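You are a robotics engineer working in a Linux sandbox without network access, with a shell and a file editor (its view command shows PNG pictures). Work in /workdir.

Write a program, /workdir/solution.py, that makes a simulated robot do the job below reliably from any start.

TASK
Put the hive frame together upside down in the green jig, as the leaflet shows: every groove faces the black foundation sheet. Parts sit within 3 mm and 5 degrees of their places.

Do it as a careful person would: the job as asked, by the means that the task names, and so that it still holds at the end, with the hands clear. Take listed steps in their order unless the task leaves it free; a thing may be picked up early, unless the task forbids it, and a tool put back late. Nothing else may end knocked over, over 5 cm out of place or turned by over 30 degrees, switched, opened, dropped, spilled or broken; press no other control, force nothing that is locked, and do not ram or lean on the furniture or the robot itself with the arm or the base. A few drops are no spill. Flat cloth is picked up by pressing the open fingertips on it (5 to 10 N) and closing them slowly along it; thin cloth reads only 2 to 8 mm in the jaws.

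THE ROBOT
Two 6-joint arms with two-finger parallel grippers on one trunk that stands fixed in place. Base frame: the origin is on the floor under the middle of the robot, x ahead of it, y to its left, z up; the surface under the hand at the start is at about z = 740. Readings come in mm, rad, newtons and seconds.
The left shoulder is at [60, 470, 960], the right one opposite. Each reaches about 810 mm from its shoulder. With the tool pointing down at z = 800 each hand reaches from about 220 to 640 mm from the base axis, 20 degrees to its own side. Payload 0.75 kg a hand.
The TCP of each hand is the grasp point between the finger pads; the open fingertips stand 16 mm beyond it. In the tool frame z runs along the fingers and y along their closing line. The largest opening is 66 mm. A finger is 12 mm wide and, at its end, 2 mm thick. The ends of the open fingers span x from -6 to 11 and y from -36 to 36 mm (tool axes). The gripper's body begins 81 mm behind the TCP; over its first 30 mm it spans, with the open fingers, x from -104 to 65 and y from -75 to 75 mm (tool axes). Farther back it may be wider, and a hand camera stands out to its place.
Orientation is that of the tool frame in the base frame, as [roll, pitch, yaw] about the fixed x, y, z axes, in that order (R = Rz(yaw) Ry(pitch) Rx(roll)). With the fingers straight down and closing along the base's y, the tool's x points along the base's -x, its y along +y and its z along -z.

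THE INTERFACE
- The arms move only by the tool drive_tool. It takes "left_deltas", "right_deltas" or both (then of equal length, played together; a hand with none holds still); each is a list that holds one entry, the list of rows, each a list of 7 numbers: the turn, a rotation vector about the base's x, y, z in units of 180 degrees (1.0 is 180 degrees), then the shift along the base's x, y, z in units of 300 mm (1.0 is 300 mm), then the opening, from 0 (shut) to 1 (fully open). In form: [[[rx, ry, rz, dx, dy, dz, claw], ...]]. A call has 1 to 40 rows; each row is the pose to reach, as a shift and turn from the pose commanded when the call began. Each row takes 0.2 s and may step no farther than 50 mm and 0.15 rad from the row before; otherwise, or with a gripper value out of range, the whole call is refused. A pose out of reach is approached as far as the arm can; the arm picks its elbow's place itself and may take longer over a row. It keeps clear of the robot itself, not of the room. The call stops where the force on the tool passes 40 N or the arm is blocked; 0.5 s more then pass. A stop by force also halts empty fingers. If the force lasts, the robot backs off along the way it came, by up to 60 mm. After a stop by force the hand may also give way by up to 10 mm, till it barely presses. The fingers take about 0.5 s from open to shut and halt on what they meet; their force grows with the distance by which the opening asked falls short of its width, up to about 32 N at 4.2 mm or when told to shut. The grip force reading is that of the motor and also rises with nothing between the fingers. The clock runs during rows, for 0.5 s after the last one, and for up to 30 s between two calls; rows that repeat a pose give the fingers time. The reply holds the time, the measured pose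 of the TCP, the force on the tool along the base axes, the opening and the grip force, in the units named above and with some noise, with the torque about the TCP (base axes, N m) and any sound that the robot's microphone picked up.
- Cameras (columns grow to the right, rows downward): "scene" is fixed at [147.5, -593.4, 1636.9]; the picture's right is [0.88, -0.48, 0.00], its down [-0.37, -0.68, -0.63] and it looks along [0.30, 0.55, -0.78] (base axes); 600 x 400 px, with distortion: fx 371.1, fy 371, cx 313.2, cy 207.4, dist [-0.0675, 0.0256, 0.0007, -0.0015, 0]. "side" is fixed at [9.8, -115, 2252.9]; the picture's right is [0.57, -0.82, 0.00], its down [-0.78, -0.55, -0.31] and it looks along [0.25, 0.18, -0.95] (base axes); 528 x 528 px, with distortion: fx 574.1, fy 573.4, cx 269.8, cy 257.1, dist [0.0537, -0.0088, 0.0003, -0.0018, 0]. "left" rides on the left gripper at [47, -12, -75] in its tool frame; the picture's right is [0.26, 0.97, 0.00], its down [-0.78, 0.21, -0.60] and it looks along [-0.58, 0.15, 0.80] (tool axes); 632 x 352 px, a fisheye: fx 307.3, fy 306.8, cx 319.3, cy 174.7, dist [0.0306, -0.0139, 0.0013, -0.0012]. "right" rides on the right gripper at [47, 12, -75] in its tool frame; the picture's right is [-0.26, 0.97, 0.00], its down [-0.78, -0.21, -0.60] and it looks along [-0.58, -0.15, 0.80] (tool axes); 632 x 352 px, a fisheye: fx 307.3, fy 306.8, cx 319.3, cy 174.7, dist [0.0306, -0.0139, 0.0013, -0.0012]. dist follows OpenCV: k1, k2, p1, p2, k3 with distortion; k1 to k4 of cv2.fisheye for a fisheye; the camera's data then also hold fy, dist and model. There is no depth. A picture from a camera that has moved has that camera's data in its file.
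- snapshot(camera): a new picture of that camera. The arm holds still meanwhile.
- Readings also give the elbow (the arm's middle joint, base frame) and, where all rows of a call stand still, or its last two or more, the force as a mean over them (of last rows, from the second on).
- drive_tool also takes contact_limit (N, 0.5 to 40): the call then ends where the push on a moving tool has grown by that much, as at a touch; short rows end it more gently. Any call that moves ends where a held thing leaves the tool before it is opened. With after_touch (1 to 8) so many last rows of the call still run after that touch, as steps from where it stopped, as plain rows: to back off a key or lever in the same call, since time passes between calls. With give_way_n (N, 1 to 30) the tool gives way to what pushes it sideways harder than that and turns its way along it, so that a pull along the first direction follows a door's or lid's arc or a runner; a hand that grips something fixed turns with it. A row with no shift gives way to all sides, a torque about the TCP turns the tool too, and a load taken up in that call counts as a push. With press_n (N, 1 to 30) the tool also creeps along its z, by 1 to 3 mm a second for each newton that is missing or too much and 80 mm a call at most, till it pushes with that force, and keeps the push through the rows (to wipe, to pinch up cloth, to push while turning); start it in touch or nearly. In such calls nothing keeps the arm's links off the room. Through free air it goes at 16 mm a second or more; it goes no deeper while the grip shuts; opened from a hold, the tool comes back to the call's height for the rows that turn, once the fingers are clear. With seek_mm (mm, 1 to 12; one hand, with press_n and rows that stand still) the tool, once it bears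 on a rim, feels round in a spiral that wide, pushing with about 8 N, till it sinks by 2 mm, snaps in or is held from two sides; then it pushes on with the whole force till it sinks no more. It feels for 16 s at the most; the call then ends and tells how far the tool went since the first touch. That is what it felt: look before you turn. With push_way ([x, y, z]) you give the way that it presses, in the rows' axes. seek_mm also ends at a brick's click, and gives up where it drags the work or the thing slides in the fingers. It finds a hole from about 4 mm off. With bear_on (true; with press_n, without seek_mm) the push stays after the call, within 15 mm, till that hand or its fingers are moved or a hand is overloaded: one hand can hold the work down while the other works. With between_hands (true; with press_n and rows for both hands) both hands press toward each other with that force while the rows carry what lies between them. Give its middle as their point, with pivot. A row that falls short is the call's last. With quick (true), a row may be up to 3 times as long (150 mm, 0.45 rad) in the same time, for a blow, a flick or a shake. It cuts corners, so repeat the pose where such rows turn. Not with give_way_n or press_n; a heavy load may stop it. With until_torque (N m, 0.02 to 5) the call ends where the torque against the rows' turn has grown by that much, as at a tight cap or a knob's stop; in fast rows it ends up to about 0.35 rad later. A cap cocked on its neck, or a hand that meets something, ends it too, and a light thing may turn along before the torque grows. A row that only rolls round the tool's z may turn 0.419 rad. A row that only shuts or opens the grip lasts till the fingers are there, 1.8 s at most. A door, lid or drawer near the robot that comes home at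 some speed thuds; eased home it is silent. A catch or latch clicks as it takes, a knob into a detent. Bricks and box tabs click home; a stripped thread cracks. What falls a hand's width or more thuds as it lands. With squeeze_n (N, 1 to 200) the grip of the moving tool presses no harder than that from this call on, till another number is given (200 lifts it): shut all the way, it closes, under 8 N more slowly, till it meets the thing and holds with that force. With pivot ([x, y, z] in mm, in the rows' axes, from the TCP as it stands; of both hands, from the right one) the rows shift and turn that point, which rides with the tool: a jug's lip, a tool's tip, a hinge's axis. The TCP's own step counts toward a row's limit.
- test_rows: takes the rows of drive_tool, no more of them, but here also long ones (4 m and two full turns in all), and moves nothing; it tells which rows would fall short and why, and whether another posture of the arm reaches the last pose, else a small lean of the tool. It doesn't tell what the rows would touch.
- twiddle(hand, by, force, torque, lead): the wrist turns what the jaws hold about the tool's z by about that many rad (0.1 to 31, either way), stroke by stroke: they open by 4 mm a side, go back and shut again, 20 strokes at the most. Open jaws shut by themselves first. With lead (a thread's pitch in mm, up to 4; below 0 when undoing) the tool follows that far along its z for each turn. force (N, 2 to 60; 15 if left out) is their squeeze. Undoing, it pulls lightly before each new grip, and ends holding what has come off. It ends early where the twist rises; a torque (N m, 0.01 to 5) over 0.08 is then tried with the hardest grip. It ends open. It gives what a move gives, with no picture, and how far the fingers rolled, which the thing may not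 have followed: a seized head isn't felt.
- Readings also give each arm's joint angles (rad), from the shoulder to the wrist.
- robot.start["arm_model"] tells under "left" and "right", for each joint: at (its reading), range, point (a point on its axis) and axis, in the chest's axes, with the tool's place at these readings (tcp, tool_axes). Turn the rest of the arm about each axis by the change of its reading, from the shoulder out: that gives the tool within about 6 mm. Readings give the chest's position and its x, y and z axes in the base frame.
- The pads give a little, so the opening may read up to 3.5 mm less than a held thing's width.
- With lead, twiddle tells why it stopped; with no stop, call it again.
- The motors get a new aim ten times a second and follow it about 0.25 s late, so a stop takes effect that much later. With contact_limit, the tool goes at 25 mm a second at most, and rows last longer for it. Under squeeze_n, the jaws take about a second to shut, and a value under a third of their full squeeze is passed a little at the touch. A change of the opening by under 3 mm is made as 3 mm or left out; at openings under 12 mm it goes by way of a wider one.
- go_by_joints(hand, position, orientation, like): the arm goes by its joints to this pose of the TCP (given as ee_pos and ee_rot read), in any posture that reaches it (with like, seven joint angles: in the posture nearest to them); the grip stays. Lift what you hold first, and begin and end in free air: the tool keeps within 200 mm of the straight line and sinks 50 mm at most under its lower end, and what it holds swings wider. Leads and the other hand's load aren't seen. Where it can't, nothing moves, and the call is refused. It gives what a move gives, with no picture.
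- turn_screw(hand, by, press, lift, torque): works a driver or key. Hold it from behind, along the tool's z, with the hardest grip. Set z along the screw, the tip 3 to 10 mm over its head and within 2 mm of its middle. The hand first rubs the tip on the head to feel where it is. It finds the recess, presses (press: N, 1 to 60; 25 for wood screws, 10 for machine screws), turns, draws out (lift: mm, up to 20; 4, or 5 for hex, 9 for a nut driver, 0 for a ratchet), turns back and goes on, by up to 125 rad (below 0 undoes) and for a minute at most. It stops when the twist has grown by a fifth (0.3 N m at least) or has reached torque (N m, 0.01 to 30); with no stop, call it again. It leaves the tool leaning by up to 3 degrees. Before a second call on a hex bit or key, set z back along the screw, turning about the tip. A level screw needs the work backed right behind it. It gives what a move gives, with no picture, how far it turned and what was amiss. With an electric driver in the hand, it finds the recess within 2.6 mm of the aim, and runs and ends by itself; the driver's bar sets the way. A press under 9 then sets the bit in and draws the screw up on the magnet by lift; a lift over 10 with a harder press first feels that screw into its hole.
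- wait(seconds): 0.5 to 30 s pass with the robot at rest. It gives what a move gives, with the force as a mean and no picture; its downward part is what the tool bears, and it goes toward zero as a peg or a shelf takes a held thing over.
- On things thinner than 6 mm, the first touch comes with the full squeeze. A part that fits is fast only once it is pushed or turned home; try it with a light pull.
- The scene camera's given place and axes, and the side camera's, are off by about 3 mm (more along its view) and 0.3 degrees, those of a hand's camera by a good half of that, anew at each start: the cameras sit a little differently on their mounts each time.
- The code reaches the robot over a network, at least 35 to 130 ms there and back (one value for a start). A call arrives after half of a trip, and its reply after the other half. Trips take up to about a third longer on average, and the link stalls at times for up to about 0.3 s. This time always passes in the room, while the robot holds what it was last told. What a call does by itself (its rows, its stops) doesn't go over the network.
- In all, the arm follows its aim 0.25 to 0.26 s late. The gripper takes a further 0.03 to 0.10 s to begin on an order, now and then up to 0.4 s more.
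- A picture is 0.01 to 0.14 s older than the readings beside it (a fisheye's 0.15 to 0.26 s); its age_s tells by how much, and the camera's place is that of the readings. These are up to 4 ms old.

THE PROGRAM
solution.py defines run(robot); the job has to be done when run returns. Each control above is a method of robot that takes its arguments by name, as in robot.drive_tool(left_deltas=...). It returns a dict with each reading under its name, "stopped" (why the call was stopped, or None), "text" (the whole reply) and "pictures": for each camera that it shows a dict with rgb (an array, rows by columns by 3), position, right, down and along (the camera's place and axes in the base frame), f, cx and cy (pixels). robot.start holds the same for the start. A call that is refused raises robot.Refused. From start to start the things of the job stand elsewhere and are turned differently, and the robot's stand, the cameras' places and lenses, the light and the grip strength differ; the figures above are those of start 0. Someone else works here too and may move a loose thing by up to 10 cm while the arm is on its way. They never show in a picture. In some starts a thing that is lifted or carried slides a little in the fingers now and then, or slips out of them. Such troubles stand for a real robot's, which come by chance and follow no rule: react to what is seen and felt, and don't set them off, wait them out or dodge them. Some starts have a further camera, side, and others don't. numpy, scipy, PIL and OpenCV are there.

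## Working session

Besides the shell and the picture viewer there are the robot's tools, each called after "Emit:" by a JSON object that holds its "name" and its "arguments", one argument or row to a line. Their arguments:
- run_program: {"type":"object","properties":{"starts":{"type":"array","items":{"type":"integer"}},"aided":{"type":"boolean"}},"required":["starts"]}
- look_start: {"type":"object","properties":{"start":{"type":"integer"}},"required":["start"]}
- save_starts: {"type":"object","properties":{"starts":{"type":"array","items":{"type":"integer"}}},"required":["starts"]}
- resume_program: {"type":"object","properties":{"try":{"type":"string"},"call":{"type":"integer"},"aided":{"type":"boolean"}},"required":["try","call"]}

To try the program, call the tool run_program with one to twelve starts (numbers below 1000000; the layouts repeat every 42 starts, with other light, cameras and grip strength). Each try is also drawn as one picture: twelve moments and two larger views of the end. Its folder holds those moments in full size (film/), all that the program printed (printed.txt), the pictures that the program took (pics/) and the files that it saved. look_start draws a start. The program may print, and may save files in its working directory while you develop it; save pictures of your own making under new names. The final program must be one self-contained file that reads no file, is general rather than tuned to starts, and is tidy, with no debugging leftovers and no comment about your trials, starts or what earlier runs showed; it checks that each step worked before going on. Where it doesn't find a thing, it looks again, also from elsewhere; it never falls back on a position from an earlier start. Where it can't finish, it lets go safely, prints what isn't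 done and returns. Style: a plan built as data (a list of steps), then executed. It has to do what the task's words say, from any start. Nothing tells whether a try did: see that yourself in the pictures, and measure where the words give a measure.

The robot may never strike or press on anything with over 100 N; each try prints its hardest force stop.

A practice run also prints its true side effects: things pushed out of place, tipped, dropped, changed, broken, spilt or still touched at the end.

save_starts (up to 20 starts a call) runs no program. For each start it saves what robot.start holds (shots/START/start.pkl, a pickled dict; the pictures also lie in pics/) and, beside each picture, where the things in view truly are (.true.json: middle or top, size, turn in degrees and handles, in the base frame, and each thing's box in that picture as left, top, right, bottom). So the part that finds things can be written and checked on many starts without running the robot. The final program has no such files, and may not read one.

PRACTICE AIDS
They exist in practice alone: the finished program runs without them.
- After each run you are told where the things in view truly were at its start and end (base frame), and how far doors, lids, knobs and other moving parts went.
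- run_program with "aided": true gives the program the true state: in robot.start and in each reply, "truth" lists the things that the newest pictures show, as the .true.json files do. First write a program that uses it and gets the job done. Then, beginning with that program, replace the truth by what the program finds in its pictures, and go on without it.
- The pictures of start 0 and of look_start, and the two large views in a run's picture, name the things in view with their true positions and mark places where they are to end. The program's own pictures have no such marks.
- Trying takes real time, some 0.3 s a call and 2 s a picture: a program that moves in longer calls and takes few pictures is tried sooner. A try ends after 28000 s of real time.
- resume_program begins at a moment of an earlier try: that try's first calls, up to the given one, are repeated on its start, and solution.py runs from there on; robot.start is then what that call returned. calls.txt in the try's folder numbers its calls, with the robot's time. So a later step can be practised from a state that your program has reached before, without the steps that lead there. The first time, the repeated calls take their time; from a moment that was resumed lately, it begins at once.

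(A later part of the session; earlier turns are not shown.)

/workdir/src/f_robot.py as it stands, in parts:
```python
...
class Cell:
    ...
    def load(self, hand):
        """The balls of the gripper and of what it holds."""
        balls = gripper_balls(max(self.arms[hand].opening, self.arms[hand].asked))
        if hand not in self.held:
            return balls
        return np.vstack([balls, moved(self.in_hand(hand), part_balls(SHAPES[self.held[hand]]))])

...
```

```bash
cd /workdir && cat src/g_job.py
```

```text
# ---------------------------------------------------------------------------------------------------------------------
# The job

END_SIDES = {"end bar A": 1, "end bar B": -1}
AREAS = {"middle": box((500, 620), (-160, -50, 60, 170), (TABLE_Z,)),
         "right": box((380, 520, 660), (-480, -380, -280, -170), (TABLE_Z,)),
         "left": box((380, 520, 660), (160, 270, 380, 490), (TABLE_Z + 50,))}


class Job(Cell):
    """The steps of the assembly."""

    def __init__(self, robot):
        super().__init__(robot)
        self.placed = []

    # Finding things

    def sweep(self, hand, area, count):
        """Pictures of an area from well above it, each with its camera's pose."""
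        views, doubts = [], np.tile(400 * np.eye(3), (len(area), 1, 1))
        for _ in range(count):
            after = self.aim(hand, Sight(area, doubts, (330, 460)))
            if after is not None:
                doubts, picture = after, self.snap(hand)
                self.look(hand, [], picture)
                views.append((picture, self.belief.pose((hand, "camera"))))
        return views

    def fixed_views(self):
        return [(self.snap(camera), self.belief.pose((camera, "camera"))) for camera in self.fixed_cameras]

    def search(self, views, members, count=1):
        known = [(SHAPES[name], self.belief.pose(name)) for name in self.known if name not in members]
        return search_table(views, [(SHAPES[name], T) for name, T in members.items()], known, count)

    def find_group(self, group, views):
        score, T = self.search(views, GROUPS[group])[0]
        if score < 0.3:
            return False
        if group == "jig" and T[Y, X] < 0:
            T = T @ pose(R=about(Z, np.pi))
        for name, local in GROUPS[group].items():
            tilt = 0.015 if name in (*END_BARS, "sheet") else 0.002
            self.add(name, T @ local, (tilt, tilt, 0.06), (15, 15, 0.3) if group == "jig" else (6, 6, 0.4))
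        return True

    def find_jig(self):
        """Find the jig, and from it the first estimate of each arm's errors."""
        for _ in range(4):
            self.forget("jig")
            views = {}
            for hand in HANDS:
                self.get_in_step(hand)
                views.update(zip([hand], self.sweep(hand, AREAS["middle"], 1)))
            views = {**dict(zip(self.fixed_cameras, self.fixed_views())), **views}
            if self.find_group("jig", list(views.values())):
                seen = {camera: self.look(camera, [], picture)["jig"] for camera, (picture, _) in views.items()}
                if all(seen.get(hand) for hand in HANDS):
                    return
        raise Setback("the jig was not found")

    def survey(self):
        """Find the rest and the rack with their parts, and the leaflet."""
        missing = ["leaflet", "rest", "rack"]
        views = []
        for _ in range(3):
            for hand in HANDS:
                views += self.sweep(hand, AREAS["middle"], 1) + self.sweep(hand, AREAS[hand], 2)
            views += self.fixed_views()
            missing = [group for group in missing if not self.find_group(group, views)]
            if not missing:
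                self.surveyed = True
                return
        raise Setback("not found: " + ", ".join(missing))

    def company(self, part):
        """The things to fit along with a part: those in the jig, and those that it came with."""
        group = next(names for names in GROUPS.values() if part in names)
        return [*self.placed, part] + [name for name in group if part not in self.held.values()]

    def key_points(self, part):
        shape = SHAPES[part]
        reach = 0.85 * (shape.high - shape.middle)
        return np.unique(shape.middle + box(*((-r, r) if r > 50 else (0,) for r in reach)), axis=0)

    def inspect(self, hand, part, accuracy):
        """Look at a part until its place relative to the hand, and the side of its groove, are clear."""
        groove, points, seen = KINDS[part].groove, self.key_points(part), False
        for _ in range(5):
            T, doubts = self.belief.pose(part), self.belief.doubt(hand, part, points)
            unsure = groove is not None and self.grooves.get(part, 0) < 0.7
            if seen and not unsure and doubt_size(doubts) < accuracy:
                break
            self.aim(hand, Sight(apply(T, points), doubts + np.eye(3), (150, 300),
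                                 T[:3, :3] @ groove.facing if unsure else None))
            there = self.look(hand, self.company(part))[part]
            if there is False:
                return False
            seen = seen or there
        return bool(seen)

    def nearer_hand(self, part):
        return min(HANDS, key=lambda hand: norm(self.belief.pose(part)[:3, 3] - shoulder(hand)))

    def locate(self, part):
        if part not in self.known or not self.inspect(self.nearer_hand(part), part, 1.5):
            self.forget(part)
            raise Setback(f"the {part} was not found")

    # Where the parts belong

    def seat(self, part, height=0.0):
        """The pose for a part at a height over its seat, in line with what it has to enter."""
        jig = self.belief.pose("jig")
        if part == "top bar":
            return jig @ lift(height)
        if part in END_BARS:
            side = END_SIDES[part]
            necks = apply(self.belief.relative("jig", "top bar")[0], [(-SLOT_X, 0, 0), (SLOT_X, 0, 0)])
            return jig @ pose((side * SLOT_X, necks[(side * necks[:, X]).argmax(), Y], height), about(Z, -side * np.pi / 2))
        z = NOTCH_Z if part == "bottom bar" else min(SHEET_Z + height, NOTCH_Z)
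        left, right = (apply(self.belief.relative("jig", name)[0], [(0, 0, z)])[0] for name in END_BARS)
        turn = about(Z, np.arctan2(*(left - right)[[Y, X]]))
        return jig @ pose((*(left + right)[:2] / 2, height + (NOTCH_Z if part == "bottom bar" else SHEET_Z)), turn)

    def mates(self, part):
        """What the part has to enter."""
        return ["jig"] if part == "top bar" else ["top bar"] if part in END_BARS else list(END_BARS)

    def offset_from(self, part, T):
        """How far the part's middle is off the pose T, along the room's axes, and by what angle it is turned."""
        middle, actual = [SHAPES[part].middle], self.belief.pose(part)
        turn = min(norm(untwist(inv(T @ symmetry) @ actual)[:3]) for symmetry in KINDS[part].symmetries)
        return (apply(actual, middle) - apply(T, middle))[0], turn

    def is_seated(self, part):
        shift, turn = self.offset_from(part, self.seat(part))
        return norm(shift) < 2.5 and turn < 0.07

    # Choosing grasps

    def rise(self, part):
        """How far a part has to be lifted to come clear."""
        balls, solids = moved(self.belief.pose(part), part_balls(SHAPES[part])), self.solids(part)
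        return next((h for h in range(40, 170, 10) if gaps(moved(lift(h), balls), solids).min() > 14), 170)

    def postures(self):
        return {hand: self.belief.true_joints(hand) for hand in HANDS}

    def placing(self, hand, part, grasps):
        return placing_costs(hand, KINDS[part], self.seat(part), grasps, self.solids(part))

    def choose_grasp(self, part):
        """The hand and grasp with which the part gets home most easily, be it by way of the other hand."""
        grasps, solids = KINDS[part].grasps, self.solids(part)
        stops = grasp_stops(self.belief.pose(part) @ grasps.tool, self.rise(part))
        picking = {hand: stroke_cost(hand, stops, grasps.width, solids) for hand in HANDS}
        placing = {hand: self.placing(hand, part, grasps)[0] for hand in HANDS}
        options = []
        for hand in HANDS:
            for onward in (placing[hand], 20):
                total = grasps.cost + picking[hand] + onward
                options.append((total.min(), hand, pick_out(grasps, total.argmin())))
        for hand in HANDS:
            givers, takers = varied_best(grasps, picking[hand]), varied_best(grasps, placing[OTHER[hand]])
            least = givers.cost.min(initial=np.inf) + takers.cost.min(initial=np.inf) + HAND_OVER_COST
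            if least < min(option[0] for option in options):
                cost, giver, _, _ = find_hand_over(hand, givers, takers, SHAPES[part], self.postures(), solids, self.rng)
                options.append((cost, hand, giver))
        cost, hand, grasp = min(options, key=lambda option: option[0])
        if not np.isfinite(cost):
            raise Setback(f"the {part} can't be gripped where it is")
        return hand, grasp

    def own_grasp(self, hand):
        return Grasps(inv(self.in_hand(hand))[None], np.array([self.arms[hand].opening + 0.6]), np.zeros(1))

    def choose_hand_over(self, hand, part, direct_cost):
        """The other hand's grasp and the pose at which to pass the part, if that is better than the direct way."""
        if direct_cost < HAND_OVER_COST + 0.5:
            return None
        grasps, own = KINDS[part].grasps, self.own_grasp(hand)
        setting = (SHAPES[part], self.postures(), self.solids(part), self.rng)
        takers = varied_best(grasps, self.placing(OTHER[hand], part, grasps)[0], 200)
        cost, _, taker, T = find_hand_over(hand, own, takers, *setting)
        if not np.isfinite(min(cost, direct_cost)):
            finals = varied_best(grasps, self.placing(hand, part, grasps)[0], 4)
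            middles = varied_best(grasps, self.rng.uniform(0, 1, len(grasps.cost)), 200)
            passable = [any(gripper_gap(pick_out(middles, i), pick_out(finals, j)) > 16 for j in range(len(finals.cost)))
                        for i in range(len(middles.cost))]
            cost, _, taker, T = find_hand_over(hand, own, pick_out(middles, np.array(passable)), *setting)
        return (taker, T) if cost < direct_cost - 0.5 else None

    # Handling a part

    def close_in(self, hand, part, grasp):
        """Bring the fingers round a part and shut them."""
        def tool(back):
            return self.belief.pose(part) @ grasp.tool @ lift(-back)

        self.set_opening(hand, FULL_OPENING)
        self.go(hand, self.belief.joints_for(hand, tool(STAND_OFF)))
        expected = tool(0)
        if self.look(hand, self.company(part))[part] is False or norm((tool(0) - expected)[:3, 3]) > 15:
            raise Setback(f"the {part} is not where it was")
        self.arms[hand].asked = min(grasp.width + FINGER_ROOM, FULL_OPENING)
        self.slide(hand, tool(STAND_OFF - 10))
        self.settle(hand, tool(24), tolerance=1.5, tries=3)
        self.settle(hand, tool(0), tolerance=1.0, tries=4)
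        if not self.grip(hand, part, grasp.width):
            self.let_go(hand, grasp.width)
            raise Setback(f"the {hand} hand missed the {part}")

    def let_go(self, hand, width):
        self.set_opening(hand, width + FINGER_ROOM)
        self.slide(hand, self.belief.pose(hand) @ lift(-STAND_OFF), learn=0.5)

    def pick(self, part):
        hand, grasp = self.choose_grasp(part)
        rise, neighbours = self.rise(part), [name for name in self.company(part) if name in self.known]
        self.close_in(hand, part, grasp)
        self.slide(hand, lift(rise) @ self.belief.pose(hand), learn=0.5)
        for name in neighbours:
            self.belief.loosen(name, self.slack(name, 0.01, 0.3 if name in self.placed else 2))
        return hand

    def hand_over(self, hand, part, taker, T):
        other, width = OTHER[hand], self.own_grasp(hand).width[0]
        self.go(hand, self.belief.joints_for(hand, T @ inv(self.in_hand(hand))))
        self.belief.loosen(part, self.slack(part, 0.04, 2))
        if not self.inspect(other, part, 1.2):
            raise Setback(f"the {part} was not seen in the {hand} hand")
        if gripper_gap(pick_out(self.own_grasp(hand), 0), taker) < 7:
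            raise Setback(f"the {part} has slid too far in the {hand} hand")
        self.close_in(other, part, taker)
        self.let_go(hand, width)
        return other

    def watch(self, hand, part, accuracy, looks):
        """Let the hand look, from where it tells most, at the part's tips and at what they have to enter."""
        tips, names = KINDS[part].tips, self.company(part)
        for count in range(looks):
            mates = self.mates(part)
            doubts = np.array([min((self.belief.doubt(mate, part, tip[None])[0] for mate in mates), key=np.trace)
                               for tip in tips])
            if count and doubt_size(doubts) < accuracy:
                break
            points = apply(self.belief.pose(part), tips)
            self.aim(hand, Sight(np.vstack([points + 15 * UP, points - 15 * UP]), np.vstack([doubts, doubts])))
            self.look(hand, names)

    def line_up(self, hand, part, height):
        """Bring the part's tips over their places, under the other hand's eye."""
        tips = KINDS[part].tips
        self.watch(OTHER[hand], part, 0.45, 4)
        for _ in range(4):
            self.settle(hand, self.seat(part, height) @ inv(self.in_hand(hand)), apply(self.in_hand(hand), tips),
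                        0.6, (1, 1, 0.3))
            self.belief.loosen(part, self.slack(part, 0.003, 0.2))
            self.look(OTHER[hand], self.company(part))
            miss = apply(self.belief.pose(part), tips) - apply(self.seat(part, height), tips)
            if norm(miss * (1, 1, 0.3)).max() < 0.9:
                break

    def lower(self, hand, part, start, end):
        """Lower the part in stages; False if it sticks."""
        for height in np.linspace(start, end, int((start - end) / 18) + 2)[1:]:
            T = self.seat(part, height) @ inv(self.in_hand(hand))
            self.slide(hand, T, step=5, learn=0.6)
            if (self.belief.pose(hand) - T)[Z, 3] > 6:
                return False
        return True

    def insert(self, hand, part, drop):
        """Line the part up at each of its gates and lower it to the drop; False if it did not get there."""
        gates = KINDS[part].gates
        self.belief.loosen(part, self.slack(part, 0.04, 2))
        for gate, below in zip(gates, (*gates[1:], drop)):
            self.line_up(hand, part, gate)
            lowered = self.lower(hand, part, gate, below)
            self.belief.loosen(part, self.slack(part, 0.015, 1))
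            self.jostle()
            if not lowered:
                return False
        self.watch(OTHER[hand], part, 1.0, 2)
        tips = KINDS[part].tips
        return (apply(self.belief.pose(part), tips) - apply(self.seat(part, drop), tips))[:, Z].max() < 4

    def jostle(self):
        """Allow for the parts in the jig having been nudged."""
        for name in self.placed:
            turn, shift = ((0.001, 0.001, 0.003), 0.3) if name == "top bar" else (0.01, 0.3)
            self.belief.loosen(name, spread(turn, shift))

    def put(self, hand, part, symmetry, drop):
        kind = KINDS[part]
        self.belief.shift(part, kind.symmetries[symmetry])

        def tool(height):
            return self.seat(part, height) @ inv(self.in_hand(hand))

        stops = grasp_stops(tool(drop), kind.gates[0] - drop)
        self.reserved = {hand: arm_balls(hand, inverse(hand, stops), self.load(hand)).reshape(-1, 4)}
        if ball_gaps(self.balls(OTHER[hand]), self.reserved[hand]).min() < 30:
            self.park(OTHER[hand])
        self.go(hand, self.belief.joints_for(hand, tool(kind.gates[0] + LEAD_IN)))
        if not self.insert(hand, part, drop):
            self.slide(hand, tool(kind.gates[0] + LEAD_IN), learn=0)
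            raise Setback(f"the {part} did not go in")
        width = self.own_grasp(hand).width[0]
        self.held = {}
        self.belief.hang(part, None)
        self.belief.shift(part, inv(self.belief.pose(part)) @ self.seat(part))
        self.belief.loosen(part, spread(0.02, (1.5, 1.5, 2 + 0.5 * drop)))
        self.let_go(hand, width)
        self.reserved = {}
        self.jostle()
        self.watch(OTHER[hand], part, 0.5, 3)

    def bring(self, part):
        """Get the part from wherever it is into its seat."""
        if not self.held:
            self.locate(part)
            self.pick(part)
        for _ in range(3):
            hand, = self.held
            (cost,), (symmetry,), (drop,) = self.placing(hand, part, self.own_grasp(hand))
            passing = self.choose_hand_over(hand, part, cost)
            if passing:
                self.hand_over(hand, part, *passing)
            elif np.isfinite(cost):
                return self.put(hand, part, int(symmetry), drop)
        raise Setback(f"no hand can take the {part} to its seat")

    def fit(self, part):
        for _ in range(6):
            try:
                self.bring(part)
                if self.is_seated(part):
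                    self.placed.append(part)
                    return
            except Setback as setback:
                print(f"{part}: {setback}")
        raise Setback(f"the {part} is not in its seat")

    def stand_back(self):
        for hand in HANDS:
            self.park(hand)


PLAN = [
    ("find the jig", Job.find_jig),
    ("find the parts", Job.survey),
    ("lay in the top bar", Job.fit, "top bar"),
    ("stand the left end bar on it", Job.fit, "end bar A"),
    ("stand the right end bar on it", Job.fit, "end bar B"),
    ("slide in the sheet", Job.fit, "sheet"),
    ("set the bottom bar on top", Job.fit, "bottom bar"),
    ("take the hands away", Job.stand_back),
]


def run(robot):
    job = Job(robot)
    for number, (_, step, *arguments) in enumerate(PLAN):
        try:
            step(job, *arguments)
        except (Setback, robot.Refused) as reason:
            print(f"Stopped: {reason}. Not done: {'; '.join(title for title, *_ in PLAN[number:])}.")
            return
    print("The frame is together.")
```

View /workdir/start0/pics/000_scene.png

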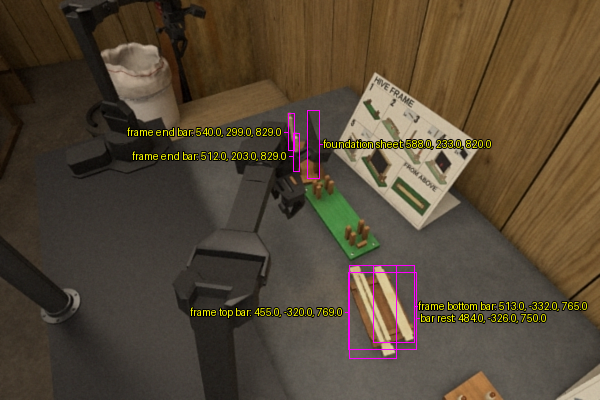

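```bash
cd /workdir && rm dev/b0.pkl && cat dev/showlog.py dev/mont.py dev/expbase.py dev/exp7.py && ls runs runs/011_start0 && cat shots/3/pics/000_scene.true.json && python3 -c "
import pickle
s=pickle.load(open('shots/3/start.pkl','rb'))
print({k:(v if k!='pictures' else list(v)) for k,v in s.items() if k not in('arm_model',)})
print(pickle.load(open('dev/jigs.pkl','rb')))
"
```

```text
import pickle,sys,cv2
sys.path.insert(0,'/workdir/dev')
from mont import mont
L=pickle.load(open(sys.argv[1],'rb')); sc=float(sys.argv[3]); cols=int(sys.argv[4]); tags=sys.argv[5:]
ims=[]
for e in L:
    if any(e['tag']==t or (t.endswith('*') and e['tag'].startswith(t[:-1])) for t in tags):
        im=e['pic']['rgb'][::-1,::-1,::-1] if e['cam'] in('left','right') else e['pic']['rgb'][:,:,::-1]
        im=cv2.resize(im.copy(),None,fx=sc,fy=sc,interpolation=cv2.INTER_CUBIC)
        cv2.putText(im,e['tag'],(5,20),0,0.7,(0,255,255),2); ims.append(im)
cv2.imwrite(sys.argv[2],mont(ims,cols))
import pickle,sys,numpy as np,cv2
def mont(ims,cols,pad=2):
    h=max(i.shape[0] for i in ims); w=max(i.shape[1] for i in ims)
    rows=(len(ims)+cols-1)//cols
    M=np.zeros((rows*(h+pad),cols*(w+pad),3),np.uint8)
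    for k,i in enumerate(ims):
        r,c=divmod(k,cols); M[r*(h+pad):r*(h+pad)+i.shape[0],c*(w+pad):c*(w+pad)+i.shape[1]]=i
    return M
if __name__=='__main__':
    cam=sys.argv[1]; ids=[int(a) for a in sys.argv[3:]]
    ims=[]
    for i in ids:
        s=pickle.load(open(f'shots/{i}/start.pkl','rb'))
        im=s['pictures'][cam]['rgb'][:,:,::-1].copy()
        cv2.putText(im,str(i),(5,20),0,0.7,(0,255,255),2); ims.append(im)
    cv2.imwrite(sys.argv[2],mont(ims,3))
import numpy as np, pickle, time, cv2
from scipy.spatial.transform import Rotation as Ro
def rot(v): return Ro.from_rotvec(v).as_matrix()
def Rz(a): return rot([0,0,np.radians(a)])
def Ry(a): return rot([0,np.radians(a),0])
def Rx(a): return rot([np.radians(a),0,0])
def pose(p=(0,0,0),R=np.eye(3)):
    T=np.eye(4);T[:3,:3]=R;T[:3,3]=p;return T
def inv(T): return pose(-T[:3,:3].T@T[:3,3],T[:3,:3].T)
def frame(z,x):
    z=np.array(z,float);z/=np.linalg.norm(z);x=np.array(x,float);x-=z*(x@z);x/=np.linalg.norm(x);return np.array([x,np.cross(z,x),z]).T
DOWN=np.diag([-1.,1.,-1.])
LIM=np.array([[-3.05,3.05],[-1.81,1.22],[.2,3.1],[-3.0,3.0],[.15,2.15],[-3.0,3.0]])
def fk(h,q):
    s=1 if h=='right' else -1
    R=rot([0,0,s*q[0]])@rot([0,q[1],0]);p=np.array([60,-470*s,960.])+R@[59.5,0,300];R=R@rot([0,q[2],0]);p=p+R@[0,0,300]
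    R=R@rot([0,0,s*q[3]])@rot([0,q[4],0])@rot([0,0,s*q[5]]);return pose(p+R@[0,0,199.7],R)
def ik(h,T):
    s=1 if h=='right' else -1
    w=T[:3,3]-199.7*T[:3,2]-[60,-470*s,960];d=np.linalg.norm(w);L1=np.hypot(59.5,300);al=np.arctan2(59.5,300)
    if d>604: return None
    q1=np.arctan2(w[1],w[0]);e=np.arccos((d*d-L1*L1-300**2)/(600*L1));q2=np.arctan2(np.hypot(w[0],w[1]),w[2])-np.arctan2(300*np.sin(e),L1+300*np.cos(e))-al;q3=e+al
    M=(rot([0,0,q1])@rot([0,q2+q3,0])).T@T[:3,:3]
    q=np.array([s*q1,q2,q3,s*np.arctan2(M[1,2],M[0,2]),np.arccos(M[2,2]),s*np.arctan2(M[2,1],-M[2,0])])
    return q if (q>LIM[:,0]).all() and (q<LIM[:,1]).all() else None
LOG=[];MOV=[]
class Arm:
    def __init__(s,robot,n):
        s.r=robot;s.n=n;st=robot.start;s.g=1.
        s.q=ik(n,pose(st[n+'_ee_pos'],DOWN));T=fk(n,s.q)
        s.rec(robot.go_by_joints(hand=n,position=T[:3,3].tolist(),orientation=Ro.from_matrix(T[:3,:3]).as_euler('xyz').tolist()),'sync')
    def rec(s,o,kind):
        MOV.append(dict(h=s.n,q=s.q.copy(),g=s.g,kind=kind,read={k:v for k,v in o.items() if k!='pictures'}))
        x=[l for l in o['text'].split('\n') if not any(l.startswith(k) for k in('t:','left_','right_','chest','right joints','left joints'))]
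        if x or o['stopped']: print(s.n,kind,x,o['stopped'])
        return o
    def path(s,qs,g=None,kind='move',**kw):
        s.g=s.g if g is None else g
        for k in range(0,len(qs),40):
            T0=fk(s.n,s.q);rows=[]
            for q in qs[k:k+40]:
                T=fk(s.n,q);rows.append([float(x) for x in [*(Ro.from_matrix(T[:3,:3]@T0[:3,:3].T).as_rotvec()/np.pi),*((T-T0)[:3,3]/300),s.g]])
            s.q=np.array(q);o=s.rec(s.r.drive_tool(**{s.n+'_deltas':[rows]},**kw),kind)
        return o
    def goq(s,q,g=None,hold=1,kind='move',step=35,**kw):
        Ts=[fk(s.n,s.q+(q-s.q)*t) for t in np.linspace(0,1,11)]
        n=max(max(np.linalg.norm((a-b)[:3,3])/step,Ro.from_matrix(a[:3,:3]@b[:3,:3].T).magnitude()/.13) for a,b in zip(Ts,Ts[1:]));n=max(1,int(np.ceil(n*10)))
        return s.path([s.q+(q-s.q)*k/n for k in range(1,n+1)]+[q]*hold,g,kind,**kw)
    def go(s,p,R,**kw):
        q=ik(s.n,pose(p,R));assert q is not None,(s.n,p,R);return s.goq(q,**kw)
    def snap(s,tag,cam=None):
        cam=cam or s.n;o=s.r.snapshot(camera=cam)
        LOG.append(dict(tag=tag,cam=cam,pic=dict(o['pictures'][cam]),read=MOV[-1]['read'],truth=o.get('truth')))
CAL=dict(right=np.array([0.78,-0.05,0.62,-1.55,-1.49,0.61]),left=np.array([1.32,0.08,-0.33,-3.05,-0.07,2.25]))
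def tq(A,T): 
    q=ik(A.n,T);assert q is not None,(A.n,T)
    return q-np.radians(CAL[A.n])+[0,-.012,-.004,-.003,0,0]
def tgo(A,T,**k): return A.goq(tq(A,T),**k)
def camlook(A,eye,at,up=(0,0,1)):
    s=1 if A.n=='right' else -1
    z=np.array(at,float)-eye;C=frame(z,up);d=np.array([-.42,-.1*s,.9]);B=frame(d,[1,0,0]);R=C@B.T
    return pose(np.array(eye)-R@[47,12*s,-75],R)
def run(robot):
    try:
        L=Arm(robot,'left');R=Arm(robot,'right')
        R.go([300,-300,1050],DOWN)
        E=pose((540,299,750),Rz(-106))
        G=pose((0,0,132),frame([1,0,-1],[1,0,1]))
        tgo(L,E@G@pose((0,0,-120)))
        tgo(L,camlook(L,app(E,(0,-75,215)),app(E,(0,0,150))));L.snap('notch1')
        tgo(L,pose((0,0,40))@E@G@pose((0,0,-60)),g=.5);L.snap('pre');tgo(L,E@G,step=15);L.snap('at')
        o=L.goq(L.q,g=0,hold=3);print('grip',o['left_opening'],o['left_finger_force']);L.snap('shut')
        tgo(L,pose((0,0,70))@E@G,step=15);L.snap('lift')
        H=pose((400,0,900),Rz(-90))
        tgo(L,pose((0,0,160))@E@G);o=tgo(L,H@G);print('grip',o['left_opening']);L.snap('H')
        for k,(eye,at) in enumerate([((70,-90,40),(0,0,10)),((20,-110,30),(0,0,10)),((90,70,30),(0,0,10)),((60,-100,190),(0,0,140))]):
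            try:
                T=camlook(R,app(H,eye),app(H,at));tgo(R,T@pose((0,0,-80)));tgo(R,T);R.snap(f'fork{k}');tgo(R,T@pose((0,0,-80)))
            except AssertionError as e: print('skip',k)
        G2=pose((0,0,95),frame([-1,0,-.4],[0,0,1]))
        tgo(R,H@G2@pose((0,0,-100)));R.snap('ho100');tgo(R,H@G2@pose((0,0,-40)));R.snap('ho40');L.snap('ho40L')
        tgo(R,H@G2,step=15,g=.5);R.snap('ho0');R.snap('ho0s','scene')
        o=R.goq(R.q,g=0,hold=3);print('grip',o['right_opening'],o['left_opening'],o['right_wrist_force'],o['left_wrist_force'])
        L.goq(L.q,g=1,hold=3);L.snap('given');tgo(L,H@G@pose((0,0,-70)));L.snap('given70');R.snap('taken')
    finally:
        pickle.dump(LOG,open('log.pkl','wb'));pickle.dump(MOV,open('mov.pkl','wb'))
def app(T,p): return T[:3,:3]@p+T[:3,3]
runs:
004_start3
005_start0
006_start0
007_start0
008_start0
009_start0
010_start0
011_start0

runs/011_start0:
calls.txt
film
film.png
log.pkl
mov.pkl
pics
printed.txt
solution.py
{"time_s": 0.0, "things": [{"name": "frame top bar", "centre": [536.0, -249.0, 769.0], "size": [241.0, 27.0, 19.0], "yaw": -125.0, "tilt": 0, "foot_top_z": [760.0, 779.0], "box": [409, 254, 432, 341]}, {"name": "frame end bar", "centre": [452.0, 331.0, 829.0], "size": [35.0, 10.0, 159.0], "yaw": -80.0, "tilt": 0, "foot_top_z": [750.0, 909.0], "box": [265, 131, 277, 176]}, {"name": "frame end bar", "centre": [469.0, 232.0, 829.0], "size": [35.0, 10.0, 159.0], "yaw": -80.0, "tilt": 0, "foot_top_z": [750.0, 909.0], "box": [288, 149, 299, 187]}, {"name": "foundation sheet", "centre": [525.0, 293.0, 820.0], "size": [191.0, 3.0, 141.0], "yaw": -80.0, "tilt": 0, "foot_top_z": [750.0, 891.0], "box": [276, 121, 322, 176]}, {"name": "frame bottom bar", "centre": [585.0, -283.0, 765.0], "size": [206.0, 25.0, 10.0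], "yaw": -125.0, "tilt": 0, "foot_top_z": [760.0, 770.0], "box": [433, 260, 456, 334]}, {"name": "frame parts rack", "centre": [490.0, 287.0, 761.0], "size": [200.0, 120.0, 42.0], "yaw": -80.0, "tilt": 0, "foot_top_z": [740.0, 782.0], "box": [254, 153, 306, 203]}, {"name": "bar rest", "centre": [561.0, -266.0, 750.0], "size": [180.0, 110.0, 20.0], "yaw": -125.0, "tilt": 0, "foot_top_z": [740.0, 760.0], "box": [405, 268, 458, 333]}, {"name": "hive frame leaflet", "centre": [704.0, 95.0, 873.0], "size": [420.0, 193.0, 265.0], "yaw": -93.0, "tilt": 0, "foot_top_z": [740.0, 1005.0], "box": [322, 73, 466, 251]}]}{'stopped': None, 'text': 't: 0.0\nleft_ee_pos: [344.6, 235.4, 1021.4]\nleft_ee_rot: [3.133, -0.012, 3.14]\nleft_wrist_force: [-1.2, -0.3, -0.1]\nleft_moment: [-0.02, -0.05, 0.0]\nleft_opening: 66.0\nleft_finger_force: 0.0\nleft_joint angles: [0.689, 0.049, 0.0, 1.641, 0.002, 1.468, 0.684]\nleft_elbow: [117.2, 423.0, 1257.0]\nright_ee_pos: [338.4, -96.9, 977.4]\nright_ee_rot: [-3.13, -0.009, -3.137]\nright_wrist_force: [0.3, 0.7, -0.2]\nright_moment: [0.01, -0.01, -0.02]\nright_opening: 66.0\nright_finger_force: 0.1\nright_joint angles: [0.93, 0.396, 0.0, 1.295, 0.0, 1.466, 0.923]\nright_elbow: [162.0, -333.0, 1214.0]\nchest position: [0.0, 0.0, 959.9]\nchest axes: [[1.0, 0.0, 0.0], [0.0, 1.0, 0.0], [0.0, 0.0, 1.0]]', 't': 0.0, 'left_ee_pos': [344.6, 235.4, 1021.4], 'left_ee_rot': [3.133, -0.012, 3.14], 'left_wrist_force': [-1.2, -0.3, -0.1], 'left_moment': [-0.02, -0.05, 0.0], 'left_opening': 66.0, 'left_finger_force': 0.0, 'left_joint angles': [0.689, 0.049, 0.0, 1.641, 0.002, 1.468, 0.684], 'left_elbow': [117.2, 423.0, 1257.0], 'right_ee_pos': [338.4, -96.9, 977.4], 'right_ee_rot': [-3.13, -0.009, -3.137], 'right_wrist_force': [0.3, 0.7, -0.2], 'right_moment': [0.01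, -0.01, -0.02], 'right_opening': 66.0, 'right_finger_force': 0.1, 'right_joint angles': [0.93, 0.396, 0.0, 1.295, 0.0, 1.466, 0.923], 'right_elbow': [162.0, -333.0, 1214.0], 'chest position': [0.0, 0.0, 959.9], 'chest axes': [[1.0, 0.0, 0.0], [0.0, 1.0, 0.0], [0.0, 0.0, 1.0]], 'pictures': ['scene', 'right', 'left', 'side']}
{0: (np.float64(538.0), np.float64(-24.0), np.float64(-90.0)), 1: (np.float64(538.0), np.float64(-70.0), np.float64(-90.0)), 2: (np.float64(542.0), np.float64(-64.0), np.float64(-90.0)), 3: (np.float64(540.0), np.float64(28.0), np.float64(-91.0)), 4: (np.float64(590.0), np.float64(134.0), np.float64(-90.0)), 5: (np.float64(586.0), np.float64(-20.0), np.float64(-90.0)), 6: (np.float64(540.0), np.float64(-30.0), np.float64(-90.0)), 7: (np.float64(540.0), np.float64(88.0), np.float64(-90.0)), 8: (np.float64(544.0), np.float64(32.0), np.float64(-90.0)), 9: (np.float64(538.0), np.float64(-22.0), np.float64(-90.0)), 10: (np.float64(532.0), np.float64(-24.0), np.float64(-90.0)), 11: (np.float64(542.0), np.float64(80.0), np.float64(-90.0)), 12: (np.float64(536.0), np.float64(34.0), np.float64(-90.0)), 13: (np.float64(536.0), np.float64(-70.0), np.float64(-90.0)), 14: (np.float64(546.0), np.float64(24.0), np.float64(-89.0)), 15: (np.float64(540.0), np.float64(28.0), np.float64(-90.0)), 16: (np.float64(588.0), np.float64(24.0), np.float64(-90.0)), 17: (np.float64(544.0), np.float64(30.0), np.float64(-90.0)), 18: (np.float64(584.0), np.float64(30.0), np.float64(-90.0)), 19: (np.float64(594.0), np.float64(-16.0), np.float64(-89.0)), 20: (np.float64(584.0), np.float64(-70.0), np.float64(-90.0)), 21: (np.float64(536.0), np.float64(24.0), np.float64(-90.0)), 22: (np.float64(534.0), np.float64(-22.0), np.float64(-90.0)), 23: (np.float64(538.0), np.float64(30.0), np.float64(-90.0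)), 24: (np.float64(540.0), np.float64(124.0), np.float64(-90.0)), 25: (np.float64(536.0), np.float64(30.0), np.float64(-90.0)), 26: (np.float64(536.0), np.float64(28.0), np.float64(-90.0)), 27: (np.float64(536.0), np.float64(28.0), np.float64(-90.0)), 28: (np.float64(534.0), np.float64(30.0), np.float64(-90.0)), 29: (np.float64(536.0), np.float64(-52.0), np.float64(-90.0)), 30: (np.float64(536.0), np.float64(80.0), np.float64(-90.0)), 31: (np.float64(590.0), np.float64(28.0), np.float64(-90.0))}
```

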